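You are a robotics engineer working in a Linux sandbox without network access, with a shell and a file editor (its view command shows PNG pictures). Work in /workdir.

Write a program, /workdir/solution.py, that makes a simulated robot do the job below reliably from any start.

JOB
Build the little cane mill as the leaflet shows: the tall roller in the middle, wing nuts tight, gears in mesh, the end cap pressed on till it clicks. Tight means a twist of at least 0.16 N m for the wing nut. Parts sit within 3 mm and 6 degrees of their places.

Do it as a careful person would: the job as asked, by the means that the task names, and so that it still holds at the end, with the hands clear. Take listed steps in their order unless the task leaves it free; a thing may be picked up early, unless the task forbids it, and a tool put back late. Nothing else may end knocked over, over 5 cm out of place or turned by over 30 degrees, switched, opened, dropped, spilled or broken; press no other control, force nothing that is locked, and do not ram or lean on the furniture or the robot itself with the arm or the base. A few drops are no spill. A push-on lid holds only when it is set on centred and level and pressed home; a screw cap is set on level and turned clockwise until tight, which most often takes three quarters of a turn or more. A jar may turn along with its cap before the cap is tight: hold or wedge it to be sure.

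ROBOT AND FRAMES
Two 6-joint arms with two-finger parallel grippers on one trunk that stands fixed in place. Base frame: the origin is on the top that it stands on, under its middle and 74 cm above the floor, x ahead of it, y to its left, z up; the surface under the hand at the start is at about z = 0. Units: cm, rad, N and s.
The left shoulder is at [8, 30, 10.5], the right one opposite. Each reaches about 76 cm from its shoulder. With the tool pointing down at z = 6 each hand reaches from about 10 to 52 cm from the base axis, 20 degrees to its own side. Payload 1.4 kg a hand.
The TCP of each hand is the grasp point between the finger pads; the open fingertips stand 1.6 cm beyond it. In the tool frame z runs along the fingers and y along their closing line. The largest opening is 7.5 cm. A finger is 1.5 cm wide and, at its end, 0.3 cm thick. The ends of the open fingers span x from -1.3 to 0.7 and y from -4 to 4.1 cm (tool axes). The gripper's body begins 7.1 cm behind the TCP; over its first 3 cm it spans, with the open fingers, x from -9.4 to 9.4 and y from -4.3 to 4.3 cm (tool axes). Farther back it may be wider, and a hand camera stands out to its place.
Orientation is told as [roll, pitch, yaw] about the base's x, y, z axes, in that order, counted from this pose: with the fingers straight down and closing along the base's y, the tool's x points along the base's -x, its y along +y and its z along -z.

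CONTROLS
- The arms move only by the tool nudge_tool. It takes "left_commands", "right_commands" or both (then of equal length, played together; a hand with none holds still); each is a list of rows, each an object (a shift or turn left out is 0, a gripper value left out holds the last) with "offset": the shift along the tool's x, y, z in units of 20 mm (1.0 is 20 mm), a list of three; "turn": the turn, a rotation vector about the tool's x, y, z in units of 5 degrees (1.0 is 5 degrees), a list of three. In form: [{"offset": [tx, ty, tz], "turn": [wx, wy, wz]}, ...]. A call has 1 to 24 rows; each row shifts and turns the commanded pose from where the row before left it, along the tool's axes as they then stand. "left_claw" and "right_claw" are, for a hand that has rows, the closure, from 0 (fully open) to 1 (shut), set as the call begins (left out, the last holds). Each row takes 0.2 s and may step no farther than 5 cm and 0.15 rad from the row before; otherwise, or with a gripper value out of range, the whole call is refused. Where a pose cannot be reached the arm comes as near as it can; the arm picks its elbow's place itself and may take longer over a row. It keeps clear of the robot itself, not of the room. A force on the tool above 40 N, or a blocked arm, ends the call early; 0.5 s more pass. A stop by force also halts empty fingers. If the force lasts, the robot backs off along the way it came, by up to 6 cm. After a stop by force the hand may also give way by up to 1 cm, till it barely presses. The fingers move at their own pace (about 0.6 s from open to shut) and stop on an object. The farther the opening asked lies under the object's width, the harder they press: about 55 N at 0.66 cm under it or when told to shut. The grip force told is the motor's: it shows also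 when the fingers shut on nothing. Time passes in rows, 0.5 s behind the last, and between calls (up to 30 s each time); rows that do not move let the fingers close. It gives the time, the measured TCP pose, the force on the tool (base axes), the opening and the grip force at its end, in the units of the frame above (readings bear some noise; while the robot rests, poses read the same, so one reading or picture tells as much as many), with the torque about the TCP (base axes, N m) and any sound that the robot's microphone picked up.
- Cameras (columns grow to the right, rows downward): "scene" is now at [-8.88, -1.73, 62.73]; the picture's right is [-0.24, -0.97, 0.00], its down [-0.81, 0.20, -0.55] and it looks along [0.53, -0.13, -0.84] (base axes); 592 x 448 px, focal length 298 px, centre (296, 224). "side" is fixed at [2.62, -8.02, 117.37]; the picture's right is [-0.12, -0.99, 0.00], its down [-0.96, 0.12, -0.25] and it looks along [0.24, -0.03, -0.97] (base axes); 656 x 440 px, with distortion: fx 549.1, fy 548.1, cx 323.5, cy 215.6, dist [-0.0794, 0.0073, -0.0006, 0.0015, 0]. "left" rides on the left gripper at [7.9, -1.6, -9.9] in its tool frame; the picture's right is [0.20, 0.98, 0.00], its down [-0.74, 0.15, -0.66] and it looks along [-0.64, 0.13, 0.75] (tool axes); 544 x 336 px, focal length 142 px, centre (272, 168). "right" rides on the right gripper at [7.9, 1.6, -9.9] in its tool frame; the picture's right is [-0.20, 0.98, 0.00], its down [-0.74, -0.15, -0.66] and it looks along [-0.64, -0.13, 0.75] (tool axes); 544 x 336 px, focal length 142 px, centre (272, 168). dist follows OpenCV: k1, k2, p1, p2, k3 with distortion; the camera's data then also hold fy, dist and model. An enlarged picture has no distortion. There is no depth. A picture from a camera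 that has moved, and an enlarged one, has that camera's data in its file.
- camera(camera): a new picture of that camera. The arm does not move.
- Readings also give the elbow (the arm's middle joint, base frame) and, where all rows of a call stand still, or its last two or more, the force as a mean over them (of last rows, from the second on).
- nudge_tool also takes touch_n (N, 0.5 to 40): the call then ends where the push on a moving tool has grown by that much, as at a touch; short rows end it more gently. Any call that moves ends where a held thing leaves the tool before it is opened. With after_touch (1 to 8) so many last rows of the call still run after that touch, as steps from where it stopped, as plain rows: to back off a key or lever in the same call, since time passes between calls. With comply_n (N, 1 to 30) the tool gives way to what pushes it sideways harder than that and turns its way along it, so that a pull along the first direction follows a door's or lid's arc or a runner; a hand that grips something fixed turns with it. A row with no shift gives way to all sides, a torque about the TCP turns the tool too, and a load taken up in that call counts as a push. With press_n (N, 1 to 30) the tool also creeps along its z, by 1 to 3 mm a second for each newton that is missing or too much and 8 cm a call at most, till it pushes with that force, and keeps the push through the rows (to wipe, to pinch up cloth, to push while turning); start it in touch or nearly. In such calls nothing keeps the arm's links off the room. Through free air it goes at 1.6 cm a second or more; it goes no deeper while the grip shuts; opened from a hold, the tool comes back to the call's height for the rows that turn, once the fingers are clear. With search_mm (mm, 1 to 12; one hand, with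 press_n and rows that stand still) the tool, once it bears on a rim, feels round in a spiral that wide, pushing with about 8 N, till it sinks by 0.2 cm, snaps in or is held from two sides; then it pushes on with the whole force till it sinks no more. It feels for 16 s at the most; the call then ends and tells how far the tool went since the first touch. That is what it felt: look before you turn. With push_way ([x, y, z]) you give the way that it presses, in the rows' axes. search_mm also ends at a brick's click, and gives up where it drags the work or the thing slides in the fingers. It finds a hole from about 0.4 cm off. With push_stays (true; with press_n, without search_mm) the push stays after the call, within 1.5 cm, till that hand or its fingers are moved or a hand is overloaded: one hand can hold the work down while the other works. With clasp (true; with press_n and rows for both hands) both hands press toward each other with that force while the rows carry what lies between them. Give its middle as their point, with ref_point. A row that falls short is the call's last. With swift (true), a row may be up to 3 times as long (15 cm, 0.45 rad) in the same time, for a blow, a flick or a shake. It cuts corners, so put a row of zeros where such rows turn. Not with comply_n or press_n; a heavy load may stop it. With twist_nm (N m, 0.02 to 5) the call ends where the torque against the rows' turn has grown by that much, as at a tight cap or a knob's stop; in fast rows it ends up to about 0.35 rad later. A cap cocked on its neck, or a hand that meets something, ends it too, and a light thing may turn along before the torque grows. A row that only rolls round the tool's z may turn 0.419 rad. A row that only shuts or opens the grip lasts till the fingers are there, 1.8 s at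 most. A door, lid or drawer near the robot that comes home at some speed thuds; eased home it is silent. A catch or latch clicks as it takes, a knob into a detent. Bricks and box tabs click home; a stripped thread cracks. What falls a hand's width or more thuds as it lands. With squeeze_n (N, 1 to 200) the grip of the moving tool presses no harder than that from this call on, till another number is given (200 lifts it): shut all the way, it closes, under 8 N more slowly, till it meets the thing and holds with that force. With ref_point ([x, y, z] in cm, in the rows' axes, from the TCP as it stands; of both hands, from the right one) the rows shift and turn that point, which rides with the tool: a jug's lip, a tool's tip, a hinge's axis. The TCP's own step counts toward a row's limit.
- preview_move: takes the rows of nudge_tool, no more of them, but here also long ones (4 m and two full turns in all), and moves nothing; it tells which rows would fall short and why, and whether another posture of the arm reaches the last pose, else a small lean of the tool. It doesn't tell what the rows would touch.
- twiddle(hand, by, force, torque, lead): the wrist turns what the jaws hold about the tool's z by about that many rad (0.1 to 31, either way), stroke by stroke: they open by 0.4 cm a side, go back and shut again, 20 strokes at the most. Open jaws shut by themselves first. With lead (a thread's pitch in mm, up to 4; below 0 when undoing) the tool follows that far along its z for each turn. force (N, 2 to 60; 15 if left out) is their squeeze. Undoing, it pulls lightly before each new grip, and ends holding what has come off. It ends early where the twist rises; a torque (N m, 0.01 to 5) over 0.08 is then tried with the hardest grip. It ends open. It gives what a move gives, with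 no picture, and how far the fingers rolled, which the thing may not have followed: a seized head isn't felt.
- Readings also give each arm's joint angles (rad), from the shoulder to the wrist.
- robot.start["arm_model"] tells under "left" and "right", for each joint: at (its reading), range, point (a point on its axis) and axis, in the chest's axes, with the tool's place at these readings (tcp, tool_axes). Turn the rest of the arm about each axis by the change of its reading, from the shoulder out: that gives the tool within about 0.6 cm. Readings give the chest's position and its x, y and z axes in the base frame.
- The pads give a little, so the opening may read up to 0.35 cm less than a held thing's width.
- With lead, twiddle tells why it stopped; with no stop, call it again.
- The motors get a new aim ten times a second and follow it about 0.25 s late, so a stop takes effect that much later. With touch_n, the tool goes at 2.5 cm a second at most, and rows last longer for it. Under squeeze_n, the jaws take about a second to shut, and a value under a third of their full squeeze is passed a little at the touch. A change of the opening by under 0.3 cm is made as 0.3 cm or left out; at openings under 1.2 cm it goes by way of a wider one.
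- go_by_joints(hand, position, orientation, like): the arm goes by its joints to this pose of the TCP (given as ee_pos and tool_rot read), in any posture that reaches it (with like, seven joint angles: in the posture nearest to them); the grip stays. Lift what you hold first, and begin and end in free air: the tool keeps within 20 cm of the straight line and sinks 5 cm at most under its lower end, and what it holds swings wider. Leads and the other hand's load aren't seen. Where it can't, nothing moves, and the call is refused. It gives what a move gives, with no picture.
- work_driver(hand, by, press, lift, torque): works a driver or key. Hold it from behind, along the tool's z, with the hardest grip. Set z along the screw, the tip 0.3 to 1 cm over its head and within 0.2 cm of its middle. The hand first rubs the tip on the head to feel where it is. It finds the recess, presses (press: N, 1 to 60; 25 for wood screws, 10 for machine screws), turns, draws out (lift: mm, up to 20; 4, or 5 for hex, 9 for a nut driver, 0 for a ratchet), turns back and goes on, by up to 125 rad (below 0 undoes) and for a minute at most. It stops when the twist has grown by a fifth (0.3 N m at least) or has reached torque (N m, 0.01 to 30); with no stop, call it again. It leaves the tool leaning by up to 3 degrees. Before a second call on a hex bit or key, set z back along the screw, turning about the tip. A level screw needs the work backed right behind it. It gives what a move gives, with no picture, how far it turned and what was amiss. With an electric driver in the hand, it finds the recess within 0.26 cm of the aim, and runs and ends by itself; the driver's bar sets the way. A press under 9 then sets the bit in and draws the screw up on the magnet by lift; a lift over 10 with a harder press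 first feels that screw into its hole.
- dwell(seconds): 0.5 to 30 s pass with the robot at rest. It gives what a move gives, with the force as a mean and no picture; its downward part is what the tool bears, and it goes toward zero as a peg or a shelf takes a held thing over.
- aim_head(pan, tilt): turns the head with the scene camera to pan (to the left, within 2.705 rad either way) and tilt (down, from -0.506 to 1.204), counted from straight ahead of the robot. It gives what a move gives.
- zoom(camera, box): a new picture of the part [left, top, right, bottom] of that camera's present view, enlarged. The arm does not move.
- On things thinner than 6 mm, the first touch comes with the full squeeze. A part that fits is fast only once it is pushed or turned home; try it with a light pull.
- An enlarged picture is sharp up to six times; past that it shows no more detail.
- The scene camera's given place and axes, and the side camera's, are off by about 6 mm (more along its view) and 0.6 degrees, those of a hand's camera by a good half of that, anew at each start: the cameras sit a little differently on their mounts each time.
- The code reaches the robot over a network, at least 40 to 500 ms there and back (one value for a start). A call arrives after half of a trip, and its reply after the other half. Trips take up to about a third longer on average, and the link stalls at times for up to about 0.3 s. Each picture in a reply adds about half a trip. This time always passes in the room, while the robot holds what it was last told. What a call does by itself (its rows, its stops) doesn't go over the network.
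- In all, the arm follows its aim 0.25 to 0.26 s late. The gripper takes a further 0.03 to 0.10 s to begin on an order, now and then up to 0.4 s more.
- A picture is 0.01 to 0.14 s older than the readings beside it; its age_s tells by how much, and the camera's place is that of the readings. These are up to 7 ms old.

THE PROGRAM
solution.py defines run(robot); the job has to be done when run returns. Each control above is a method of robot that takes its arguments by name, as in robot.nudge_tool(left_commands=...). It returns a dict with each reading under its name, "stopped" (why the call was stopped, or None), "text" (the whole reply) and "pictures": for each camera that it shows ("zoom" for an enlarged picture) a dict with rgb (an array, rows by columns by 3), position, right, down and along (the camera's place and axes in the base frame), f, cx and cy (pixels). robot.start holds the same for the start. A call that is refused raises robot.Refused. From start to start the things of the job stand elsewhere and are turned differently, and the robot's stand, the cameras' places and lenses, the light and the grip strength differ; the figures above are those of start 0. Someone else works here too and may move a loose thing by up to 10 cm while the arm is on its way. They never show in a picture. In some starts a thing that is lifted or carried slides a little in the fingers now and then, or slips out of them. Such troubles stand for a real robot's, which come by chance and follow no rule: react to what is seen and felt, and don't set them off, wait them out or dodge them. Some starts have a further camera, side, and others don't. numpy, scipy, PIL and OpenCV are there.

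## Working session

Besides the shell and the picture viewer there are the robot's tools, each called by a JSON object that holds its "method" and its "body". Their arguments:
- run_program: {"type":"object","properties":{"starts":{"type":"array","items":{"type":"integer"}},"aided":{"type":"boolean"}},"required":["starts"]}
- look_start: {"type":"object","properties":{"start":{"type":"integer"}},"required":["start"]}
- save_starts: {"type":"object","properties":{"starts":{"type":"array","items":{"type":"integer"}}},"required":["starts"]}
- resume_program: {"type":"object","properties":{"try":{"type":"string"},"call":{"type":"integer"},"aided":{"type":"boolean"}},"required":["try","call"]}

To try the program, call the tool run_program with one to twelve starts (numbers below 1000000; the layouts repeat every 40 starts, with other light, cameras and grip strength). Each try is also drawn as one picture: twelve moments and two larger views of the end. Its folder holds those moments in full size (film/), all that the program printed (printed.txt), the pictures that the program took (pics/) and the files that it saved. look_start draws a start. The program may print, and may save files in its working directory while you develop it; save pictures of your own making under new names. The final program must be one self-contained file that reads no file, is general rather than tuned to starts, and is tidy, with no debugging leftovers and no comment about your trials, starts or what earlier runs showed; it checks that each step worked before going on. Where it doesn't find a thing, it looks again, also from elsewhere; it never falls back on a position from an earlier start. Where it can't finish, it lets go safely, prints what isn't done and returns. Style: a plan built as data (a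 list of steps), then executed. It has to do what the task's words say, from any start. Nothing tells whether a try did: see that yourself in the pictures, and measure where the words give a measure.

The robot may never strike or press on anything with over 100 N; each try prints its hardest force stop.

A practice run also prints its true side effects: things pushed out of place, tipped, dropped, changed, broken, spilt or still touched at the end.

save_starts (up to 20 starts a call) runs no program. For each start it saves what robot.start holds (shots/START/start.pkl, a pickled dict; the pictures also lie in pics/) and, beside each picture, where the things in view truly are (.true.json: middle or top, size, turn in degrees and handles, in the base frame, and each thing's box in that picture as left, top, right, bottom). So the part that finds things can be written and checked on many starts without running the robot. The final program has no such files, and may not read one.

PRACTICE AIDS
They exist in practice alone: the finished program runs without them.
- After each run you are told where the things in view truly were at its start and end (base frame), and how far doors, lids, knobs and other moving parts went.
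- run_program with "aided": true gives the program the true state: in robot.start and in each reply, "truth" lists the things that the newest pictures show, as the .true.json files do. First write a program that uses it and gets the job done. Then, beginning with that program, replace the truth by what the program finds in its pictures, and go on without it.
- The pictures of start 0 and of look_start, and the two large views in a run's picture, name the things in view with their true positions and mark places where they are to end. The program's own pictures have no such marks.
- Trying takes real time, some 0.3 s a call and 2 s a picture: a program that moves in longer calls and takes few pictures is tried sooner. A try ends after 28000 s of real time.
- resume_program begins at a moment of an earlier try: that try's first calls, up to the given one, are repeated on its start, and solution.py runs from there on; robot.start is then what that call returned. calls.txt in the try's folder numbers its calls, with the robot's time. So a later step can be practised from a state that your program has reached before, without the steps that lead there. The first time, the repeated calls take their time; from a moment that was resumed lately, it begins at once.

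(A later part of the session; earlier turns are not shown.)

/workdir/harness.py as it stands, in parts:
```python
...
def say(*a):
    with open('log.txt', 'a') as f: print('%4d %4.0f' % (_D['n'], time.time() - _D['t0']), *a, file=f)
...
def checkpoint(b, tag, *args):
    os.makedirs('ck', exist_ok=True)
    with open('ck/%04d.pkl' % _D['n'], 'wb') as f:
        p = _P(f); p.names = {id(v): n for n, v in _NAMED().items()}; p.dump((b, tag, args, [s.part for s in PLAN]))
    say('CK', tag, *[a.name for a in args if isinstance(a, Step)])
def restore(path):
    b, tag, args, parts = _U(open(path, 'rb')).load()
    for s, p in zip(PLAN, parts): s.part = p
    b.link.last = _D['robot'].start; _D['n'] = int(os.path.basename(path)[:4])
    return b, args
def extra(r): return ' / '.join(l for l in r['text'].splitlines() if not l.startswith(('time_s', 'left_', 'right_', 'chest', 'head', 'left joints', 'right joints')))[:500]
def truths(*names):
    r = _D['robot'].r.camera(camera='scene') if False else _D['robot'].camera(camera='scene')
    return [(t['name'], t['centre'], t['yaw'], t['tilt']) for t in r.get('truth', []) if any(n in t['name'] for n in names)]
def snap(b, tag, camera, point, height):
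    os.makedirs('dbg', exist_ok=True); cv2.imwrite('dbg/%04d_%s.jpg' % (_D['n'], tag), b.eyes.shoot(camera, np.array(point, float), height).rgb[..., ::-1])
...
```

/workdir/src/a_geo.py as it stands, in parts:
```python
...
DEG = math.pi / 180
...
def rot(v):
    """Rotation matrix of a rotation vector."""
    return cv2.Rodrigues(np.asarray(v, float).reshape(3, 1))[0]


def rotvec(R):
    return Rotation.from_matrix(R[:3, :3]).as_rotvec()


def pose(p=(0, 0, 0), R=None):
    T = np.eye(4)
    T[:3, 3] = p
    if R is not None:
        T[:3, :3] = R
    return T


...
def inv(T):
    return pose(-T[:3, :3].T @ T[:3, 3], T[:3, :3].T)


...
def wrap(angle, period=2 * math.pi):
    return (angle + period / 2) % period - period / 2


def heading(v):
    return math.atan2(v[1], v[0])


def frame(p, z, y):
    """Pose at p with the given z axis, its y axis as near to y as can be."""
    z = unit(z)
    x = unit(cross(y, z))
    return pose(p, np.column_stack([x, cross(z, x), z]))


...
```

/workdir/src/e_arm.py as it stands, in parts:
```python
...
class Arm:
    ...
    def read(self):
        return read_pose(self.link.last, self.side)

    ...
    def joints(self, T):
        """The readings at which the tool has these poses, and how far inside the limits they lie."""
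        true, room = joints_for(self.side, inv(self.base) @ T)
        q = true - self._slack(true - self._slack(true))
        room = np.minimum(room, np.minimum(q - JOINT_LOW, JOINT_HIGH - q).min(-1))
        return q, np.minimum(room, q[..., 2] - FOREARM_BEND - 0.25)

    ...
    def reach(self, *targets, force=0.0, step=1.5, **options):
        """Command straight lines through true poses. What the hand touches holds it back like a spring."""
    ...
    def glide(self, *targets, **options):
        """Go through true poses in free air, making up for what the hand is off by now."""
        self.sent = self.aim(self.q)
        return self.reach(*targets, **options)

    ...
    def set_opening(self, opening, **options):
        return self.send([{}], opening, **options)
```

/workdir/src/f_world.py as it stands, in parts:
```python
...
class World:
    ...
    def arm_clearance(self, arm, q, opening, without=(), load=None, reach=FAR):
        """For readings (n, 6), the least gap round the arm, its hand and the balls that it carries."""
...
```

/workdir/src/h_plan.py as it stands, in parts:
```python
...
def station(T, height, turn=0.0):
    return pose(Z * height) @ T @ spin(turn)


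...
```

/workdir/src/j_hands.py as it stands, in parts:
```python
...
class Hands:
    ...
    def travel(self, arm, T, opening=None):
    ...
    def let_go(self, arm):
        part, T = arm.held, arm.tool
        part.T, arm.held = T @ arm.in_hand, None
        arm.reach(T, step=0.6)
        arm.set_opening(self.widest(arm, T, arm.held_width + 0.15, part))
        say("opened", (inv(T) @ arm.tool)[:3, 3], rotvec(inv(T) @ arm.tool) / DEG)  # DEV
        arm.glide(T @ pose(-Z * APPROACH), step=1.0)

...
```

```bash
cd /workdir && cat src/h_plan.py src/i_steps.py
```

```text
# ---------------------------------------------------------------- choosing grips and ways

APPROACH = 4.0
REGRASP_COST = 4.0
LEAST_PLAY = 0.6


@dataclass(eq=False)
class Spot:
    """A pose in which a part is picked up or let go, good as well after each 1/turns of a turn round its axis.
    Its way from there is told as (height, turn) pairs. Let go there, it comes to lie at `rest`."""
    T: np.ndarray
    turns: int
    way: tuple = ((0.0, 0.0), (3.0, 0.0))
    rest: object = None
    cost: float = 0.0
    socket: bool = False

    def poses(self):
        return self.T @ np.array([spin(2 * math.pi * k / self.turns) for k in range(self.turns)])


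@dataclass
class Grips:
    """Poses of the tool in a part's frame, with the part's width there and a cost for each."""
    poses: np.ndarray
    widths: np.ndarray
    costs: np.ndarray


def station(T, height, turn=0.0):
    return pose(Z * height) @ T @ spin(turn)


@lru_cache(maxsize=None)
def grips_of(kind):
    found = []
    for hold in kind.holds:
        balls = hand_balls("right", hold.width + 0.3), hand_balls("left", hold.width + 0.3)
        balls = np.vstack([np.vstack(balls) - (0, 0, back, 0) for back in (0, 1, 2, 3)])
        for bearing, lean in itertools.product(hold.headings, range(-175, 180, 5) if kind.turns == 2 else range(-170, 181, 10)):
            y = rot(Z * bearing * DEG) @ X
            R = frame((0, 0, 0), rot(y * lean * DEG) @ -Z, y)[:3, :3]
            for depth, cost in ((1.35, 0.9), (1.1, 0.4), (0.7, 0.1), (0.2, 0.0)):
                G = pose(hold.point - R @ (0.3 * depth - 0.45, 0, depth), R)
                if (kind.solid.distance(apply(G, balls[:, :3])) - balls[:, 3]).min() > 0.08:
                    found.append((G, hold.width, hold.cost + cost))
    return Grips(*(np.array(column) for column in zip(*found)))


def levelled(kind, T):
    """The same pose of a round part, turned so that its x axis is level."""
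    if kind.turns < 24 or math.hypot(T[2, 0], T[2, 1]) < 0.05:
        return T
    return T @ spin(math.atan2(-T[2, 0], T[2, 1]))


def rate(world, arm, part, spot, grips):
    """For each grip, what it costs to have it at a spot, and the part's pose there at that cost."""
    places = spot.poses()
    tools = (places[:, None] @ grips.poses).reshape(-1, 4, 4)
    widths, costs = np.tile(grips.widths, len(places)), np.full(len(tools), np.inf)
    hanging = (widths > 1.2) | (part.kind.colour != "steel") | (spot.T[2, 2] > 0.9)
    alive = np.flatnonzero((tools[:, 2, 2] < 0.2) & (abs(tools[:, 2, 1]) < 0.6) & hanging)
    stations = [(station(places, *point)[:, None] @ grips.poses).reshape(-1, 4, 4)[alive] for point in spot.way]
    stations = np.array(stations + [stations[0] @ pose(-Z * APPROACH)])
    q, room = arm.joints(stations)
    room = room.min(0)
    keep = room > 0.07
    alive, q, room, stations = alive[keep], q[:, keep], room[keep], stations[:, keep]
    for width in np.unique(widths[alive]):
        some, opening = np.flatnonzero(widths[alive] == width), round(width + LEAST_PLAY, 1)
        some = some[world.clearance(stations[0, some], hand_balls(arm.side, opening), []) > 0.1]
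        gaps = np.full(len(some), 1.0)
        for at in q:
            gaps = np.minimum(gaps, world.arm_clearance(arm, at[some], opening, [part], reach=1.0))
            some, gaps = some[gaps > 0.1], gaps[gaps > 0.1]
        up = tools[alive[some], 2]
        costs[alive[some]] = 0.15 / gaps + 0.1 / room[some] + 1.5 * up[:, 1] ** 2 + (0.5 + 2.5 * spot.socket) * (1 + up[:, 2])
    costs = costs.reshape(len(places), -1)
    return costs.min(0) + spot.cost, places[costs.argmin(0)]


def free_places(world, part):
    """Places on the board or the table with room to lay a part down and take it again."""
    xy, solids = area_grid(2.0).reshape(-1, 2), world.solids([part]) + world.stand
    x0, x1, y0, y1 = BOARD
    beyond = np.maximum(np.maximum(x0 - xy[:, 0], xy[:, 0] - x1), np.maximum(y0 - xy[:, 1], xy[:, 1] - y1))
    room = np.min([World.distance_to(np.column_stack([xy, ground(xy) + z]), solids, 10.0) for z in (0.5, 3.0)], 0)
    usable = (room > 3.2) & (abs(beyond) > 3.5) & (xy[:, 0] > -19) & (xy[:, 0] < 28) & (abs(xy[:, 1]) < 46)
    reaches = [np.linalg.norm(xy - apply(arm.stand, ARM_BASE[arm.side])[:2], axis=1) for arm in world.arms.values()]
    places = []
    for reach in reaches + [np.maximum(*reaches)]:
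        merit = np.minimum(room, 5.0 + part.kind.shape.radius / 2) - 0.2 * abs(reach - 30) - 1.0 * (beyond > 0)
        merit[~usable] = -np.inf
        for _ in range(3):
            if merit.max() > -np.inf:
                places.append(xy[merit.argmax()])
                merit[np.linalg.norm(xy - places[-1], axis=1) < 8] = -np.inf
    return np.unique(places, axis=0)


def way_stations(world, part):
    """Spots where a part can be let go to be taken anew."""
    kind, spots, solids = part.kind, [], world.solids([part]) + world.stand
    for xy in free_places(world, part):
        rests = {}
        for bearing, (let_go, rest) in itertools.product(range(0, 360, 30), kind.lays):
            on_end = let_go % 180 == 0
            if on_end and bearing >= (360 // kind.turns if kind.turns < 6 else 1):
                continue
            T = resting(kind, rot(Z * bearing * DEG) @ rot(X * let_go * DEG), xy)
            skin = apply(T, kind.skin)
            low = skin[:, 2] < skin[:, 2].min() + 0.5
            if np.ptp(ground(skin[low])) > 0 or skin[:, 2].min() > ground(xy) + 0.05 or World.distance_to(skin, solids).min() < 0.9:
                continue
            spot = Spot(T, kind.turns if on_end else 2, cost=0.04 * abs(let_go - rest) + 0.5 * (rest % 180 > 0))
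            key = (rest, bearing if rest % 180 or on_end else 0)
            spot.rest = rests.setdefault(key, spot) if let_go == rest else rests.get(key)
            if spot.rest:
                spots.append(spot)
    if kind.colour == "steel":
        for xy in HOLDERS:
            if World.distance_to(np.array([(*xy, 5.0)]), world.solids([part], False), 9.0)[0] > 2.8:
                spots.append(Spot(pose((*xy, 0.1)), 24, socket=True, cost=0.5))
                spots[-1].rest = spots[-1]
    return spots


class Route:
    """How to get a part to one of some goals: in one grip if that is easy, else by way of other spots."""

    def __init__(self, world, part, goals, avoid=()):
        self.world, self.part, self.grips = world, part, grips_of(part.kind)
        part.T = levelled(part.kind, part.T)
        start = Spot(part.T, part.kind.turns)
        self.spots, self.onward = list(goals), np.zeros(len(goals))
        take, poses = self._rate(start)
        for side, tool in avoid:
            turn = np.trace((poses @ self.grips.poses)[:, :3, :3] @ tool[:3, :3].T, axis1=1, axis2=2)
            take = take + 3.0 * (turn > 2.85) * np.repeat([arm == side for arm in world.arms], len(self.grips.costs))
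        take = take + np.tile(self.grips.costs, 2)
        put = np.array([self._rate(goal)[0] for goal in goals])
        if take.min() < np.inf and (take + put).min() > REGRASP_COST + 2.0:
            put = self._add_stations(put)
        total = take + (put + self.onward[:, None]).min(0)
        best = int(total.argmin())
        self.cost, self.arm = total[best], list(world.arms.values())[best // len(self.grips.costs)]
        self.grip, self.width = self.grips.poses[best % len(self.grips.costs)], self.grips.widths[best % len(self.grips.costs)]
        self.start = poses[best]

    def _rate(self, spot):
        rated = [rate(self.world, arm, self.part, spot, self.grips) for arm in self.world.arms.values()]
        return [np.concatenate(column) for column in zip(*rated)]

    def _add_stations(self, put):
        goals, stations = len(self.spots), way_stations(self.world, self.part)
        self.spots += stations
        put = np.vstack([put] + [self._rate(spot)[0] for spot in stations])
        take = put[[self.spots.index(spot.rest) for spot in stations]] + np.tile(self.grips.costs, 2) + REGRASP_COST
        self.onward = np.r_[self.onward, np.full(len(stations), np.inf)]
        for _ in range(4):
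            self.onward[goals:] = (take + (put + self.onward[:, None]).min(0)).min(1)
        return put

    def next_spot(self, grip):
        """Where to let the part go, as it is gripped now: the spot and the part's pose there."""
        grips, options = Grips(grip[None], np.array([self.width]), np.zeros(1)), []
        for index in np.argsort(self.onward):
            if self.onward[index] < min([option[0] for option in options], default=np.inf):
                cost, poses = rate(self.world, self.arm, self.part, self.spots[index], grips)
                options.append((cost[0] + self.onward[index], self.spots[index], poses[0]))
        cost, spot, T = min(options, key=lambda option: option[0])
        return (spot, T) if cost < np.inf else (None, None)


# ---------------------------------------------------------------- the plan


@dataclass(eq=False)
class Step:
    """A part to build in: its seat, how far over that it comes free, and how far short of it it may be let go."""
    name: str
    kind: Kind
    seat: tuple
    entry: float
    spare: float = 0.0
    skill: str = "slip_on"
    part: Part = None


PLAN = [
    Step("middle bush", BUSH, (0, 0, 1.1), 1.4),
    Step("right bush", BUSH, (0, -5, 1.1), 1.4),
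    Step("left bush", BUSH, (0, 5, 1.1), 1.4),
    Step("tall roller", KING_ROLLER, (0, 0, 1.4), 2.0),
    Step("right roller", SIDE_ROLLER, (0, -5, 1.4), 2.0),
    Step("left roller", SIDE_ROLLER, (0, 5, 1.4), 2.0),
    Step("right spacer", SPACER, (0, -10.8, 2.5), 10.4),
    Step("left spacer", SPACER, (0, 10.8, 2.5), 10.4),
    Step("bridge", BRIDGE, (0, 0, 10.05), 6.45, 0.0, "lay_bridge"),
    Step("right wing nut", NUT, (0, -10.8, 11.05), 1.85, 1.5, "screw_on"),
    Step("left wing nut", NUT, (0, 10.8, 11.05), 1.85, 1.5, "screw_on"),
    Step("middle gear", GEAR, (0, 0, 11.0), 5.4, 0.0, "key_on"),
    Step("right gear", GEAR, (0, -5, 11.0), 2.1, 0.0, "key_on"),
    Step("left gear", GEAR, (0, 5, 11.0), 2.1, 0.0, "key_on"),
    Step("crank", CRANK, (0, 0, 13.4), 3.0, 0.2, "key_on"),
    Step("end cap", CAP, (0, 0, 15.3), 1.1, 0.3, "press_on"),
]
HOVER = 1.0


def goals_of(step):
    """The seat of a step, with the ways by which a part may come to it."""
    seat, low, top = pose(step.seat), step.spare, step.entry + HOVER
    if step.kind is BRIDGE:
        return [Spot(seat, 2, ((low, 0), (3.7, 0), (3.7, turn * DEG), (top, turn * DEG)), socket=True, cost=abs(turn) / 30)
                for turn in range(-60, 61, 15)]
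    if step.kind is NUT:
        return [Spot(seat, 24, tuple((height, turn * DEG) for height in (0.0, top) for turn in (0, -60, 60)), socket=True)]
    if step.kind is GEAR:
        return [Spot(seat, 24, ((low, 0), (1.4, -0.3), (1.4, 0.3), (top, -0.3), (top, 0.3)), socket=True)]
    return [Spot(seat, 24, ((low, 0), ((low + top) / 2, 0), (top, 0)), socket=True)]
```

```bash
cd /workdir && cat src/j_hands.py src/k_build.py harness.py build.py lg.sh; ls exp tmp runs
```

```text
# ---------------------------------------------------------------- picking up and putting down

PARKED = {"left": [(1.9, -0.1, 1.75, 0.95, 0, 0), (1.0, -0.5, 1.2, 1.2, 0, 0)],
          "right": [(-2.35, 0.2, 1.55, 0.9, 0, 0), (-1.2, -0.5, 1.2, 1.2, 0, 0)]}


class Hands:
    """What the arms can do with any part."""

    def __init__(self, robot):
        self.link, self.world = Link(robot), World()
        self.world.arms = {side: Arm(self.link, side) for side in ("left", "right")}
        self.eyes = Eyes(self.link, self.world)

    # ---- getting about

    def clear_the_view(self):
        """Raise both hands from where they start and swing them aside."""
        for arm in self.world.arms.values():
            T = arm.tool
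            outward = unit((T[:3, 3] - ARM_BASE[arm.side]) * (1, 1, 0))
            arm.glide(shifted(turned(T, cross(outward, Z) * 25 * DEG, T[:3, 3]), Z * 10), step=3.0)
            arm.follow([arm.q, np.array(PARKED[arm.side][0])], OPEN)

    def park(self, arm, which=0):
        goal = np.array(PARKED[arm.side][which])
        if abs(arm.q - goal).max() > 0.1:
            arm.follow(self.world.find_path(arm, goal, arm.opening))
            arm.bias = np.eye(4)

    def travel(self, arm, T, opening=None):
        for other in self.world.arms.values():
            if other is not arm and not other.held:
                self.park(other)
        if gap(arm.tool, T)[0] > 8:
            arm.bias = np.eye(4)
        q, room = arm.joints(T)
        if room < 0:
            raise Trouble(f"the {arm.side} arm doesn't reach there")
        path = self.world.find_path(arm, q, opening or arm.opening)
        arm.follow(path, opening, 0.7 if arm.held else 1.0)
        arm.settle(T, 0.25, 1)

    # ---- looking

    def scenery(self, without=()):
        seated = [(p.kind.shape, p.T) for p in self.world.parts if p.seat is not None and p not in without]
        return [(FOOT_SHAPE, np.eye(4)), (BOARD_SHAPE, np.eye(4))] + seated

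    def calibrate(self, arm):
        """Look at the mill from several postures, to learn where the hand truly is."""
        q = np.random.default_rng(2).uniform([-1.4, -0.6, 0.6, -0.3, -0.8, -1.7], [1.4, 1.3, 2.4, 1.4, 0.8, 1.7], (30000, 6))
        tools = arm.tool_at(q)
        mill = np.linalg.inv(tools @ arm.mount)[:, :3] @ np.array([0, 0, 3.0, 1])
        far = np.linalg.norm(mill, axis=1)
        good = (far > 20) & (far < 36) & (abs(mill[:, 0]) < 0.7 * mill[:, 2]) & (tools[:, 2, 2] < -0.45)
        good &= (mill[:, 1] < -0.05 * mill[:, 2]) & (mill[:, 1] > -0.75 * mill[:, 2])
        q = q[good][:600]
        gaps = self.world.arm_clearance(arm, q, OPEN, reach=9.0)
        visited, seen = [], 0
        for _ in range(11):
            spread = [1.2, 0.8, 0.6, 0.5, 0.4, 0.3][seen]
            choice = q[gaps >= min(3.0 + 4.0 * spread, np.sort(gaps)[-12])]
            novelty = [np.linalg.norm((choice - v) * [2, 1.5, 1.5, 1.5, 1.5, 0.7], axis=1) for v in visited]
            merit = np.min(novelty, 0) if visited else -np.linalg.norm(choice - np.median(choice, 0), axis=1)
            visited.append(choice[merit.argmax()])
            self.travel(arm, arm.tool_at(visited[-1]))
            view, wrist = self.eyes.shoot(arm.side, 3.0 * Z, 30.0), arm.chain(arm.q)[0][4]
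            for wider in (1.0, 1.8):
                camera = Unknown(view.C, wider * spread, 3.3 * wider * spread, about=wrist)
                fit = Fit([Sighting(view, shape, [T], [camera], self.world.solids(fixtures=False))
                           for shape, T in self.scenery()], [camera]).run((1.0, 0.7, 0.4, 0.2, 0.05, 0.0, 0.0))
                say("cal", arm.side, "%.2f" % fit.support[0], fit.counts, camera.T[:3, 3] - view.C[:3, 3], "%.2f" % (gap(camera.T, view.C)[1] / DEG))  # DEV
                show("cal", fit)  # DEV
                if fit.support[0] > 0.4 and fit.counts[0] > 150:
                    arm.learn(arm.q, camera.T, wrist, fit.doubt(camera))
                    seen += 1
                    break
            if seen == 6:
                say("errors", arm.errors / ERROR_SIZES)  # DEV
                return
        raise Trouble(f"the {arm.side} hand's camera doesn't make out the mill")

    def sight_loose(self, arm, part):
        """Look at a part from over it, and put right both its pose and the hand's."""
        kind, covers = part.kind, self.world.covers([part])
        size = 2 * min(kind.shape.radius, 6.5) + 3
        near, far = self.eyes.shoot(arm.side, part.middle, size), self.eyes.shoot_fixed(part.middle, 2 * kind.shape.radius + 4)
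        place = Unknown(part.T, 0.15, min(3.0, 10 / kind.shape.radius), about=part.middle)
        tool, cameras = Unknown(arm.tool, 0.35, 0.4), [Unknown(view.C, 0.05, 0.001) for view in far]
        close = Sighting(near, kind.shape, [place], [tool, arm.mount], covers)
        distant = [Sighting(view, kind.shape, [place], [camera], covers) for view, camera in zip(far, cameras)]
        Fit(distant, [place]).run((1.0, 0.2, 0.0))
        Fit([close], [tool]).run((1.3, 0.6, 0.2))
        fit = Fit([close] + distant, [place, tool] + cameras).run((0.3, 0.1, 0.0, 0.0))
        say("sight", kind.name, np.round(fit.support, 2), fit.counts, "part", place.T[:3, 3] - part.T[:3, 3], "tool", tool.T[:3, 3] - arm.tool[:3, 3])  # DEV
        show("sight", fit)  # DEV
        if fit.support[0] < 0.25 and fit.score < 0.3:
            self.world.parts.remove(part)
            raise Trouble(f"the {kind.name} is no longer where it was")
        part.T = place.T
        arm.seen_at(tool.T)

    def sight_held(self, arm, target=None, loose=(), doubt=1.0):
        """Look at the held part, and near the target at the mill. Puts right the grip, the hand's pose
        and the poses of the given parts, which sit loosely in the mill."""
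        part, kind = arm.held, arm.held.kind
        T, size = arm.tool @ arm.in_hand, min(kind.shape.radius, 6.0)
        point = T[:3, 3] if target is not None else apply(T, kind.middle)
        views = [self.eyes.shoot(arm.side, point, 6.0 if target is not None else 2 * size + 3)]
        if target is not None:
            views += [self.eyes.shoot(arm.side, (point + apply(T, kind.middle)) / 2, 12 + 2 * size)]
        views += self.eyes.shoot_fixed(apply(T, kind.middle), 2 * kind.shape.radius + 8)
        tool = Unknown(arm.tool, 0.25 * doubt, 0.4 * doubt)
        grip = Unknown(arm.in_hand, 0.15 * doubt, 3.0 * doubt, about=(0, 0, 0.5))
        fixed = {view: Unknown(view.C, 0.04, 0.001) for view in views if view.camera != arm.side}
        eyes = {view: [fixed[view]] if view in fixed else [tool, arm.mount] for view in views}
        wobbly = [Unknown(p.seat, 0.02, [0.7, 0.7, 2.0]) for p in loose]
        scenery = [(shape, W, W) for shape, W in self.scenery(loose)] + [(p.kind.shape, p.T, W) for p, W in zip(loose, wobbly)]
        covers = self.world.covers()
        around = [Sighting(view, shape, [link], eyes[view], [c for c in covers if c[1] is not W] + [(kind.solid, T)], 300)
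                  for view in views for shape, W, link in scenery if target is not None]
        around = [s for s in around if len(s.trace()[1]) > 15]
        held = [Sighting(view, kind.shape, [tool, grip], eyes[view], covers) for view in views]
        if any(s.view not in fixed for s in around):
            Fit([s for s in around if s.view not in fixed], [tool]).run((1.0, 0.4, 0.1))
        Fit([s for s in held if s.view not in fixed], [grip]).run((1.0, 0.4, 0.1))
        fit = Fit(held + around, [tool, grip, *fixed.values(), *wobbly]).run((0.15, 0.0, 0.0))
        say("held", kind.name, np.round(fit.support[:len(held)], 2), fit.counts[:len(held)], "all %.2f" % fit.score, "grip", (grip.T @ pose(kind.middle) - arm.in_hand @ pose(kind.middle))[:3, 3], "%.1f" % (angle_between(grip.T[:3, 2], arm.in_hand[:3, 2]) / DEG), "tool", tool.T[:3, 3] - arm.tool[:3, 3], "%.1f" % (gap(tool.T, arm.tool)[1] / DEG), "sd", np.sqrt(np.diag(fit.doubt(tool)))[:3])  # DEV
        show("held", fit)  # DEV
        arm.in_hand = grip.T
        arm.seen_at(tool.T)
        part.T = arm.tool @ arm.in_hand
        for p, W in zip(loose, wobbly):
            p.T = W.T

    # ---- taking and letting go

    def widest(self, arm, T, width, part):
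        """How far the fingers can open round a part, with the tool at T."""
        q = arm.joints(np.array([T, T @ pose(-Z * APPROACH / 2)]))[0]
        openings = [min(OPEN, round(width + play, 1)) for play in (1.8, 1.4, 1.0, LEAST_PLAY)]
        gaps = [self.world.arm_clearance(arm, q, opening, [part], reach=0.5).min() for opening in openings]
        return next(opening for opening, room in zip(openings, gaps) if room > min(0.3, gaps[-1] - 0.03))

    def pick_up(self, route):
        arm, part = route.arm, route.part
        part.T = route.start
        opening = self.widest(arm, part.T @ route.grip, route.width, part)
        self.travel(arm, part.T @ route.grip @ pose(-Z * APPROACH), opening)
        self.sight_loose(arm, part)
        T = part.T @ route.grip
        arm.glide(T @ pose(-Z * 2.5))
        arm.settle(T @ pose(-Z * 2.5), 0.1, 2)
        reply = arm.glide(T, step=0.6, touch_n=12)
        arm.settle(T, 0.08, 2)
        say("at grip", reply["stopped"], (inv(T) @ arm.tool)[:3, 3], "open %.2f/%.2f" % (arm.opening, opening), reply[arm.side + "_ft_force"])  # DEV
        reply = arm.set_opening(0.0)
        say("gripped %.2f of %.2f" % (arm.opening, route.width), reply[arm.side + "_gripper_force"], reply[arm.side + "_ft_force"])  # DEV
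        if not -0.45 < arm.opening - route.width < 0.25:
            arm.set_opening(opening)
            arm.glide(T @ pose(-Z * APPROACH))
            raise Trouble(f"the grip on the {part.kind.name} missed")
        arm.held, arm.in_hand, arm.held_width = part, inv(route.grip), arm.opening
        T, arm.sent = arm.tool, arm.read()
        reply = arm.reach(T, shifted(T, Z * 1.0), shifted(T, Z * 3.2), step=0.7)
        say("lifted", reply[arm.side + "_ft_force"], "%.2f" % arm.opening, arm.tool[:3, 3] - T[:3, 3], (arm.q - arm.joints(shifted(T, Z * 3.2))[0]) / DEG)  # DEV
        arm.settle(shifted(T, Z * 3.2), 0.3, 2)
        self.check_grip(arm)

    def check_grip(self, arm):
        if arm.opening < arm.held_width - 0.25:
            part, arm.held = arm.held, None
            self.world.parts.remove(part)
            raise Trouble(f"the {part.kind.name} slipped out of the fingers")

    def let_go(self, arm):
        part, T = arm.held, arm.tool
        part.T, arm.held = T @ arm.in_hand, None
        arm.reach(T, step=0.6)
        arm.set_opening(self.widest(arm, T, arm.held_width + 0.15, part))
        say("opened", (inv(T) @ arm.tool)[:3, 3], rotvec(inv(T) @ arm.tool) / DEG)  # DEV
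        arm.glide(T @ pose(-Z * APPROACH), step=1.0)

    def move_part(self, arm, T):
        A = arm.tool @ arm.in_hand
        shares = np.linspace(0, 1, 2 + int(gap(A, T)[1] / 0.1))[1:]
        arm.glide(*[blend(A, T, s) @ inv(arm.in_hand) for s in shares], step=0.6)
        arm.settle(T @ inv(arm.in_hand), 0.08, 2)
        arm.held.T = arm.tool @ arm.in_hand

    def line_up(self, arm, seat, entry, aside=0.0, loose=(), aim=None):
        """Bring the held part straight over a seat, till its end is about to enter. Returns the seat as it was seen."""
        for look in range(6):
            self.sight_held(arm, seat, loose, 1.0 if look == 0 else 0.5)
            self.check_grip(arm)
            T, seat = arm.held.T, aim() if aim else seat
            if arm.held.kind.turns == 24:
                seat = seat @ spin(rotvec(inv(seat) @ T)[2])
            off = inv(shifted(seat, aside)) @ T
            miss, askew = math.hypot(*off[:2, 3]), gap(off, np.eye(4))[1]
            say("  off", off[:3, 3] - Z * entry, rotvec(off) / DEG)  # DEV
            if miss < 0.11 + 0.02 * look and askew < min(1.5 * DEG, (0.1 + 0.02 * look) / math.hypot(*arm.held.kind.shape.half[:2])) and off[2, 3] < entry + 0.55:
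                break
            goal = shifted(seat, aside + Z * (entry + 0.3))
            self.move_part(arm, goal)
            say("  settled", (inv(goal) @ arm.tool @ arm.in_hand)[:3, 3])  # DEV
        return seat

    def height_over(self, arm, seat):
        arm.held.T = arm.tool @ arm.in_hand
        return arm.held.T[2, 3] - seat[2, 3]

    def lower(self, arm, seat, entry=0.0, most=12.0, twist=0.0, firm=3.0):
        """Let the held part down till it bears on something with the most force allowed, or lightly on its seat.
        Returns how far short of the seat it stays."""
        height, force, arm.sent = self.height_over(arm, seat), 0.0, arm.aim(arm.q)
        for _ in range(40):
            stride = 0.15 if force else max(height - entry + 0.35, 0.6) if height > entry - 0.3 else 1.1
            goal = shifted(seat, Z * max(height - stride, -0.1))
            turns = (1, -1, 0) if force and twist and height > 0.3 else (0,)
            reply = arm.reach(*[goal @ spin(k * twist) @ inv(arm.in_hand) for k in turns], force=force, step=0.4)
            asked, before, height = height - goal[2, 3] + seat[2, 3], height, self.height_over(arm, seat)
            say("   down %.0f" % force, arm.held.T[:3, 3] - seat[:3, 3], rotvec(arm.held.T @ inv(seat)) / DEG, reply[arm.side + "_ft_force"], extra(reply))  # DEV
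            if height < -0.2 or height < 0.25 and force >= firm or force >= most and before - height < 0.1:
                break
            if height < 0.15 or before - height < max(0.55 * asked, 0.1):
                force += 3.0
            elif before - height > 0.3:
                force = 0.0
        return height

    def put_in(self, arm, seat, entry, loose=(), aim=None, **how):
        """Line the held part up and lower it into its seat; where it catches, lift it and try a little aside."""
        for attempt in range(7):
            aside = 0.17 * (attempt > 1) * rot(Z * attempt * 2.4) @ X
            seen = self.line_up(arm, seat, entry, aside, loose, aim)
            checkpoint(self, "lined", arm.side, seen, entry)  # DEV
            if self.lower(arm, shifted(seen, aside), entry, **how) < 0.3:
                return seen
            arm.reach(shifted(arm.tool, Z * (entry + 0.8 - self.height_over(arm, seat))), step=0.5)
        raise Trouble(f"the {arm.held.kind.name} doesn't go in")


# ---------------------------------------------------------------- building the mill


class Builder(Hands):
    def get_ready(self):
        self.clear_the_view()
        self.eyes.find_mill()
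        tiles = self.eyes.tiles()
        self.eyes.find_bystanders(tiles)
        self.eyes.survey(tiles, self.eyes.shoot_fixed)
        checkpoint(self, "surveyed")  # DEV
        for arm in self.world.arms.values():
            self.calibrate(arm)

    def fetch(self, step):
        """Get a part for the step into a hand, gripped so that it can go to its seat."""
        goals = goals_of(step)
        for _ in range(5):
            routes = [Route(self.world, part, goals) for part in self.world.loose(step.kind)]
            route = min(routes, key=lambda r: r.cost, default=None)
            if route is None or route.cost == np.inf:
                raise Trouble(f"no {step.kind.name} can be reached")
            arm = route.arm
            say("route", step.name, arm.side, "%.1f" % route.cost, route.part.middle, "w %.1f" % route.width, "lean %.0f" % (angle_between((route.start @ route.grip)[:3, 2], -Z) / DEG), route.grip[:3, 3])  # DEV
            self.pick_up(route)
            self.sight_held(arm)
            spot, T = route.next_spot(inv(arm.in_hand))
            if spot is None:
                spot, T = route.next_spot(route.grip)
            self.travel(arm, station(T, *spot.way[-1]) @ inv(arm.in_hand))
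            self.check_grip(arm)
            if spot in goals:
                return arm, spot, T
            if spot.socket:
                self.put_in(arm, T, 2.0)
            else:
                self.lower(arm, T, most=3.0)
            part = arm.held
            self.let_go(arm)
            part.T = spot.rest.T
        raise Trouble(f"the {step.kind.name} can't be gripped the right way")

    def leave(self, arm, step, seat):
        part = arm.held
        self.let_go(arm)
        part.T = part.seat = seat
        step.part = part
        snap(self, "done", arm.side, part.middle, 2 * part.kind.shape.radius + 6)  # DEV
        say("TRUE", truths(part.kind.name.split()[-1], "foot"))  # DEV

    def slip_on(self, step):
        arm, spot, seat = self.fetch(step)
        checkpoint(self, "over", step, arm.side, seat)  # DEV
        self.leave(arm, step, self.put_in(arm, seat, step.entry))

    def lay_bridge(self, step):
        """Thread the bridge on the tall shaft, then on the other shafts and the studs."""
        arm, spot, seat = self.fetch(step)
        checkpoint(self, "over", step, arm.side, seat, spot)  # DEV
        rollers = [p for p in self.world.parts if p.kind.colour == "steel"]
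        king = next(p for p in rollers if p.kind is KING_ROLLER)
        halfway = station(seat, *spot.way[-2])

        def on_king():
            return shifted(halfway, (apply(king.T, (0, 0, 14)) - king.seat[:3, 3]) * (1, 1, 0))

        self.put_in(arm, halfway, step.entry - spot.way[-2][0], rollers, on_king, firm=0.0)
        self.leave(arm, step, self.put_in(arm, seat, 3.1, rollers, twist=0.8 * DEG))

    def build(self):
        for step in PLAN:
            if step.part is None:
                checkpoint(self, "step", step)  # DEV
                getattr(self, step.skill)(step)


def run(robot):
    builder = Builder(robot)
    builder.get_ready()
    builder.build()

# ======== dev harness
import os, pickle, sys, time, traceback, io
np.set_printoptions(precision=2, suppress=True, linewidth=200)
_D = dict(n=0, t0=time.time(), img=0, robot=None)
def say(*a):
    with open('log.txt', 'a') as f: print('%4d %4.0f' % (_D['n'], time.time() - _D['t0']), *a, file=f)
def show(tag, fit):
    os.makedirs('dbg', exist_ok=True); views = []
    for s in fit.sightings:
        if s.view not in views: views.append(s.view)
    ims = []
    for v in views:
        im = v.rgb[..., ::-1].copy()
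        for s in fit.sightings:
            if s.view is v:
                for p in s.trace()[1]: cv2.circle(im, tuple((p * 16).astype(int)), 9, (0, 255, 0), -1, cv2.LINE_AA, 4)
        ims.append(cv2.copyMakeBorder(im, 0, 448 - im.shape[0], 0, 0, 0))
    cv2.imwrite('dbg/%04d_%s.jpg' % (_D['n'], tag), np.hstack(ims), [1, 90])
_NAMED = lambda: {**{'K' + k.name: k for k in KINDS}, **{'S' + s.name: s for s in PLAN}, **{n: v for n, v in globals().items() if n.endswith('_SHAPE') or isinstance(v, type) and v.__module__ == Shape.__module__}}
class _P(pickle.Pickler):
    def persistent_id(s, o):
        if isinstance(o, _Robot): return 'robot'
        return s.names.get(id(o))
class _U(pickle.Unpickler):
    def persistent_load(s, n): return _D['robot'] if n == 'robot' else _NAMED()[n]
def checkpoint(b, tag, *args):
    os.makedirs('ck', exist_ok=True)
    with open('ck/%04d.pkl' % _D['n'], 'wb') as f:
        p = _P(f); p.names = {id(v): n for n, v in _NAMED().items()}; p.dump((b, tag, args, [s.part for s in PLAN]))
    say('CK', tag, *[a.name for a in args if isinstance(a, Step)])
def restore(path):
    b, tag, args, parts = _U(open(path, 'rb')).load()
    for s, p in zip(PLAN, parts): s.part = p
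    b.link.last = _D['robot'].start; _D['n'] = int(os.path.basename(path)[:4])
    return b, args
def extra(r): return ' / '.join(l for l in r['text'].splitlines() if not l.startswith(('time_s', 'left_', 'right_', 'chest', 'head', 'left joints', 'right joints')))[:500]
def truths(*names):
    r = _D['robot'].r.camera(camera='scene') if False else _D['robot'].camera(camera='scene')
    return [(t['name'], t['centre'], t['yaw'], t['tilt']) for t in r.get('truth', []) if any(n in t['name'] for n in names)]
def snap(b, tag, camera, point, height):
    os.makedirs('dbg', exist_ok=True); cv2.imwrite('dbg/%04d_%s.jpg' % (_D['n'], tag), b.eyes.shoot(camera, np.array(point, float), height).rgb[..., ::-1])
class _Robot:
    def __init__(s, r): s.r, s.start, s.Refused = r, r.start, r.Refused
    def __getattr__(s, name):
        f = getattr(s.r, name)
        def call(**k):
            r = f(**k); _D['n'] += 1; _D['last'] = r
            if r.get('truth'): _D['truth'] = r['truth']
            if name not in ('zoom', 'camera'):
                with open('moves.txt', 'a') as o: print(_D['n'], name, {a: (len(v) if 'commands' in a else v) for a, v in k.items()}, '|', extra(r), file=o)
            return r
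        return call
_run = run
def run(robot):
    _D['robot'] = robot = _Robot(robot); _D['t0'] = time.time()
    try: experiment(robot)
    except Exception: say(traceback.format_exc())
    say('END')
def experiment(robot): _run(robot)
import glob,sys,re
src=''.join(open(f).read() for f in sorted(glob.glob('/workdir/src/*.py')))
if sys.argv[1]=='final': src=''.join(l for l in src.splitlines(True) if not l.rstrip().endswith('# DEV'))
else:
    src+=open('/workdir/harness.py').read()
    if len(sys.argv)>2: src+=open(sys.argv[2]).read()
open('/workdir/solution.py','w').write(src); compile(src,'s','exec'); print(len(src.splitlines()),'lines')
#!/bin/bash
# lg.sh run [from] [all]
d=$(ls -d /workdir/runs/$1* | tail -1)
if [ -n "$3" ]; then f='^ *File\|^    [ a-z~^]'; else f='^ *File\|^    [ a-z~^]\| held \| sight \| cal \|settled\|lifted\| CK over\| CK lined'; fi
awk -v n=${2:-0} '$1+0>=n || $1+0==0' $d/log.txt | grep -v "$f" | cut -c1-${W:-260}
exp:
x.py

runs:
002_start1
004_start0
005_start2
006_start2
006_start9
007_start9
008_start38
010_start9
011_start40
011_start41
011_start44
011_start45
011_start46
011_start51
011_start53
011_start56
011_start58
011_start65
011_start74
011_start78
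012_start20
012_start9
013_start20
014_start20
015_start20
016_start20
017_start20
018_start20
019_start20
020_start20
021_start20
022_start20
023_start20
024_start20

tmp:
a.png
b.png
c.png
c1.py
cal.pkl
d1.py
f1.py
g1.py
k1.py
o1.txt
o2.txt
off.py
p1.py
p2.py
pl.py
pl2.py
prof
r1.py
s1.py
s2.py
t1.py
t2.py
t3.py
t4.py
t5.py
t6.py
t7.py
t8.py
v1.py
v2.py
v3.py
v4.py
world44.pkl
world45.pkl
world46.pkl
world51.pkl
world53.pkl
world56.pkl
world58.pkl
world65.pkl
world74.pkl
world78.pkl
```

```bash
cd /workdir && cat exp/x.py; ./lg.sh 024 0 all | tail -40; ls runs/024_start20 runs/024_start20/dbg pics | head -80
```

```text
def experiment(robot):
    b, (step,) = restore('/workdir/runs/023_start20/ck/0438.pkl')
    arm, spot, seat = b.fetch(step); side = arm.side
    seat = station(seat, 0, spot.way[-1][1])
    seat = b.line_up(arm, seat, step.entry)
    checkpoint(b, 'nut', arm.side, seat)
    snap(b, 's', side, (0, -10.8, 12.5), 5); snap(b, 's', 'scene', (0, -10.8, 12.5), 5)
    say(b.lower(arm, seat, step.entry, most=3.0))
    checkpoint(b, 'nut2', arm.side, seat)
    snap(b, 's', side, (0, -10.8, 12.5), 5); snap(b, 's', 'scene', (0, -10.8, 12.5), 5)
    say(_D['truth'])
 438   14 route right wing nut right 2.5 [ -7.32 -45.37  -0.18] w 0.3 lean 19 [1.11 0.   2.49]
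 444   31 sight wing nut [0.55 0.   0.  ] [388, 0, 0] part [-0.05 -0.01  0.  ] tool [ 0.08  0.16 -0.02]
 447   34 at grip None [-0.05  0.05 -0.  ] open 2.19/2.20 [0.0, 1.2, 0.7]
 448   37 gripped 0.29 of 0.35 52.1 [0.5, 0.6, 0.9]
 449   42 lifted [0.5, -0.5, -2.6] 0.29 [0.11 0.04 2.97] [ 0.21  0.33  0.13 -0.23  0.04  0.23]
 452   44 held wing nut [0.57 0.   0.  ] [286, 0, 0] all 0.57 grip [ 0.05 -0.03  0.07] 1.6 tool [-0. -0. -0.] 0.0 sd [0.25 0.25 0.25]
 458   61 held wing nut [0.56 0.52 0.62 0.  ] [289, 145, 264, 0] all 0.55 grip [ 0.01  0.01 -0.03] 0.8 tool [ 0.04 -0.16  0.1 ] 0.3 sd [0.01 0.01 0.01]
 458   61   off [-0.15 -0.08  1.13] [-0.9   1.09 -0.58]
 461   66   settled [-0.06 -0.01 -0.02]
 465   69 held wing nut [0.56 0.51 0.61 0.  ] [289, 145, 271, 0] all 0.55 grip [ 0.01 -0.01 -0.  ] 0.6 tool [-0.05  0.15  0.02] 0.2 sd [0.01 0.01 0.01]
 465   70   off [0.07 0.06 0.3 ] [-0.55 -0.02  1.08]
 465   70 CK nut
 468   73    down 0 [0.02 0.03 1.64] [-0.07  0.07  0.  ] [0.0, 0.2, 0.6] 
 469   77    down 0 [-0.06  0.03  1.14] [ 0.05 -0.22 -0.05] [3.0, 0.4, 2.6] 
 470   83    down 0 [0.01 0.04 0.67] [ 0.33 -0.97 -0.16] [-1.3, -1.0, 17.1] 
 471   86    down 3 [-0.01 -0.01  0.74] [ 0.32 -0.38 -0.34] [-3.3, -1.1, 6.2] 
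 471   86 0.7374655036934641
 471   86 CK nut2
 473   88 [{'name': 'side roller', 'centre': [32.4, -17.0, 8.5], 'size': [4.7, 4.7, 11.8], 'yaw': -57.0, 'tilt': 0, 'foot_top_z': [2.6, 14.4]}, {'name': 'iron gear', 'centre': [46.1, -37.2, 2.4], 'size': [5.7, 5.7, 2.4], 'yaw': -40.0, 'tilt': 0, 'foot_top_z': 
 473   88 END
pics:

runs/024_start20:
calls.txt
ck
dbg
film
film.png
log.txt
moves.txt
pics
printed.txt
solution.py

runs/024_start20/dbg:
0444_sight.jpg
0452_held.jpg
0458_held.jpg
0465_held.jpg
0465_s.jpg
0466_s.jpg
0471_s.jpg
0472_s.jpg
```

View /workdir/start0/pics/000_scene.png

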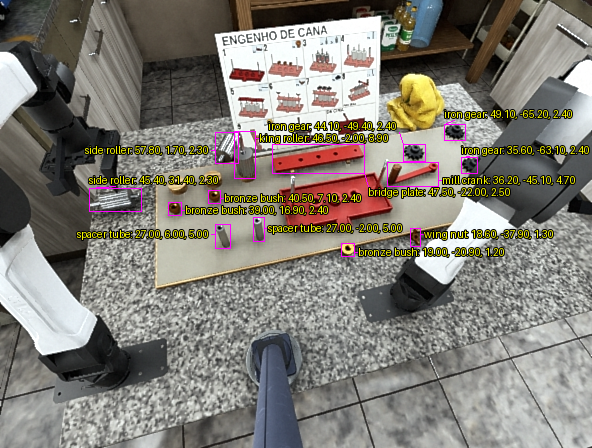

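```bash
cd /workdir && cat > exp/x.py <<'EOF'
def nut_grip(lean):
    R = frame((0, 0, 0), rot(Y * lean) @ -Z, Y)[:3, :3]
    return pose(np.array([0, 0, 0.8]) - R @ (-0.05, 0, 1.3), R)

def sweep(b, arm, seat, part):
    best = (0,)
    hs = np.arange(0, 360, 5) * DEG
    for lean in np.arange(-40, 41, 5) * DEG:
        G = nut_grip(lean)
        ok = np.ones(len(hs), bool)
        for z in (0, 0.9):
            q, room = arm.joints(np.array([station(seat, z, h) @ G for h in hs]))
            ok &= (room > 0.06)
            for op in (1.8, 5.6):
                ok &= b.world.arm_clearance(arm, q, op, [part], reach=0.5) > 0.1
        run, bestrun = 0, (0, 0)
        for i in range(2 * len(hs)):
            run = run + 1 if ok[i % len(hs)] else 0
            bestrun = max(bestrun, (run, i))
        say('lean', lean / DEG, bestrun[0] * 5)
        merit = min(bestrun[0] * 5, 190) - abs(lean) / DEG
        if merit > best[0]: best = (merit, G, (bestrun[1] - bestrun[0] + 1) * 5 * DEG, bestrun[1] * 5 * DEG)
    return best[1:]

def nut_truth():
    return [t for t in truths('nut') if abs(t[1][0] - 32.5) < 3]

def experiment(robot):
    b, (side, seat) = restore('/workdir/runs/024_start20/ck/0471.pkl')
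    arm = b.world.arms[side]; part = arm.held
    say(nut_truth())
    h = 0.7
    for k in range(3):
        r = arm.reach(*[station(seat, h, -a * DEG) @ inv(arm.in_hand) for a in range(40 * k + 5, 40 * k + 41, 5)], force=3.0, twist_nm=0.25)
        T = arm.tool @ arm.in_hand
        say('turn', (inv(seat) @ T)[:3, 3], rotvec(inv(seat) @ T) / DEG, r[side + '_ft_force'], r[side + '_torque'], extra(r), nut_truth())
    phase = heading(T[:3, 0])
    b.let_go(arm)
    seat = pose(seat[:3, 3])
    G, low, high = sweep(b, arm, seat, part)
    say('range', low / DEG, high / DEG, phase / DEG, nut_truth())
    for k in range(22):
        start = next(a for a in np.arange(high, low, -DEG) if abs(wrap(a - phase, math.pi)) < 20 * DEG or abs(wrap(a - phase - math.pi / 2, math.pi)) < 4 * DEG)
        if k == 0:
            b.travel(arm, station(seat, h + 3, start) @ G, 5.6)
            arm.glide(station(seat, h, start) @ G, step=0.7)
        else:
            arm.set_opening(5.6)
            arm.reach(*[station(seat, h, a) @ G for a in np.linspace(now, start, 2 + int((start - now) / 0.12))[1:]])
        off = (inv(station(seat, h, start) @ G) @ arm.tool)[:3, 3]
        r0 = arm.set_opening(0.0)
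        r = arm.reach(*[station(seat, h, a) @ G for a in np.linspace(start, low, 2 + int((start - low) / 0.1))[1:]], twist_nm=0.25)
        T = arm.tool @ inv(G)
        now = start + wrap(heading(T[:3, 0]) - (start + low) / 2) + (low - start) / 2
        phase += now - start
        tr = nut_truth()
        say('stroke %.0f..%.0f w %.2f' % (start / DEG, now / DEG, arm.opening), off, T[:3, 3] - seat[:3, 3], r0[side + '_torque'], r[side + '_ft_force'], r[side + '_torque'], extra(r), '%.0f' % (phase / DEG), tr)
        h = max(tr[0][1][2] - 13.35, 0) if tr else h
        if k % 4 == 0: snap(b, 's', side, (0, -10.8, 12.5), 6)
        if r['stopped'] and h < 0.2: break
    checkpoint(b, 'tight', side, seat, G, now)
    snap(b, 's', side, (0, -10.8, 12.5), 6); snap(b, 's', 'scene', (0, -10.8, 12.5), 5)
EOF
python3 build.py dev exp/x.py
```

```text
2256 lines
```

{"method": "resume_program", "body": {"try": "024_start20", "call": 471, "aided": true}}

```text
start 20: the program ran to its end; ended at 555 s after 11 calls; force stops 0; side effects: none; picture: runs/025_start20/film.png
truly, at the start (base frame, cm): bronze bush middle [32.7, 28.1, 2.4], turned -125.0 degrees; side roller middle [49.1, 31.4, 7.1], turned -27.0 degrees; iron gear middle [46.1, -37.2, 2.4], turned -40.0 degrees; bronze bush middle [22.7, 15.7, 2.4], turned 103.0 degrees; king roller middle [46.5, 8.0, 8.9], turned -90.0 degrees; iron gear middle [49.1, -50.8, 2.4], turned 175.0 degrees; bronze bush middle [22.8, 24.3, 2.4], turned -6.0 degrees; side roller middle [46.5, 17.0, 7.2], turned -90.0 degrees; iron gear middle [33.9, -55.4, 2.4], turned -62.0 degrees; spacer tube middle [27.0, 16.0, 5.0], turned -90.0 degrees; spacer tube middle [27.0, 8.0, 5.0], turned -90.0 degrees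; bridge plate middle [47.5, -12.0, 2.5], turned -90.0 degrees; mill crank middle [32.9, -37.8, 4.7], turned 100.0 degrees; wing nut middle [17.1, -27.1, 1.1], turned -118.0 degrees; wing nut middle [25.2, -57.4, 1.1], turned 36.0 degrees; end cap middle [17.3, -47.3, 0.8], turned 128.0 degrees
truly, at the end (base frame, cm): side roller middle [32.4, -17.0, 8.5], turned -57.0 degrees; iron gear middle [46.1, -37.2, 2.4], turned -40.0 degrees; king roller middle [32.5, -12.0, 10.2], turned -120.0 degrees; iron gear middle [49.1, -50.8, 2.4], turned 175.0 degrees; side roller middle [32.6, -7.0, 8.5], turned -120.0 degrees; iron gear middle [33.9, -55.4, 2.4], turned -62.0 degrees; spacer tube middle [32.4, -1.2, 7.6], turned -120.0 degrees; spacer tube middle [32.6, -22.8, 7.6], turned -132.0 degrees; bridge plate middle [32.5, -11.9, 11.8], turned -90.0 degrees; mill crank middle [32.9, -37.8, 4.7], turned 100.0 degrees; wing nut middle [17.1, -27.1, 1.1], turned -118.0 degrees; wing nut middle [32.5, -22.8, 14.1], turned 136.0 degrees; end cap middle [17.3, -47.3, 0.8], turned 128.0 degrees; mill foot middle [31.3, -12.0, 7.7], turned -90.0 degrees; mill board middle [36.5, -12.0, 1.7], turned -90.0 degrees; mill leaflet middle [64.0, -12.0, 13.3], turned -90.0 degrees
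```

```bash
cd /workdir && cat runs/025_start20/log.txt | cut -c1-330
```

```text
 472    1 [('wing nut', [32.5, -22.8, 14.1], -105.0, 0)]
 474   17 turn [0.01 0.02 0.79] [  0.04  -0.19 -39.4 ] [1.3, -1.0, 3.2] [0.03, -0.08, 0.07]  [('wing nut', [32.5, -22.8, 14.1], -144.0, 0)]
 476   30 turn [-0.05 -0.03  0.78] [  0.27  -0.14 -79.42] [-3.1, 0.0, 1.6] [-0.05, -0.16, 0.06]  [('wing nut', [32.5, -22.8, 14.1], 176.0, 0)]
 478   45 turn [-0.06 -0.02  0.8 ] [   0.09    0.13 -119.57] [1.2, 0.5, 4.1] [0.06, 0.05, 0.06]  [('wing nut', [32.5, -22.8, 14.1], 136.0, 0)]
 480   54 opened [-0.2   0.01 -0.04] [-0.28 -0.07  0.22]
 481   55 lean -40.0 160
 481   55 lean -35.0 160
 481   55 lean -29.999999999999996 170
 481   55 lean -25.0 170
 481   55 lean -20.0 180
 481   55 lean -14.999999999999998 180
 481   55 lean -10.0 190
 481   55 lean -5.0 220
 481   55 lean 0.0 245
 481   55 lean 5.0 60
 481   55 lean 10.0 50
 481   55 lean 14.999999999999998 45
 481   55 lean 20.0 45
 481   55 lean 25.0 45
 481   55 lean 29.999999999999996 45
 481   55 lean 35.0 45
 481   56 lean 40.0 40
 482   57 range 255.0 495.00000000000006 -44.56971537106629 [('wing nut', [32.5, -22.8, 14.1], 136.0, 0)]
 482   57 Traceback (most recent call last):
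  File "solution.py", line 2191, in run
    try: experiment(robot)
         ~~~~~~~~~~^^^^^^^
  File "solution.py", line 2239, in experiment
    b.travel(arm, station(seat, h + 3, start) @ G, 5.6)
    ~~~~~~~~^^^^^^^^^^^^^^^^^^^^^^^^^^^^^^^^^^^^^^^^^^^
  File "solution.py", line 1849, in travel
    raise Trouble(f"the {arm.side} arm doesn't reach there")
<run_path>.Trouble: the right arm doesn't reach there

 482   57 END
```

```bash
cd /workdir && python3 - <<'EOF'
s=open('exp/x.py').read()
s=s.replace("np.arange(-40, 41, 5) * DEG","np.arange(-15, -9, 5) * DEG").replace("station(seat, h + 3, start) @ G, 5.6","station(seat, h + 1.5, start) @ G, 5.6")
s=s.replace("for k in range(3):\n        r = arm.reach(*[station(seat, h, -a * DEG) @ inv(arm.in_hand) for a in range(40 * k + 5, 40 * k + 41, 5)]","for k in range(1):\n        r = arm.reach(*[station(seat, h, -a * DEG) @ inv(arm.in_hand) for a in range(6, 121, 6)]")
s=s.replace("    for k in range(22):","    checkpoint(b, 'pre', side, seat, phase)\n    for k in range(14):")
open('exp/x.py','w').write(s)
EOF
python3 build.py dev exp/x.py
```

```text
2257 lines
```

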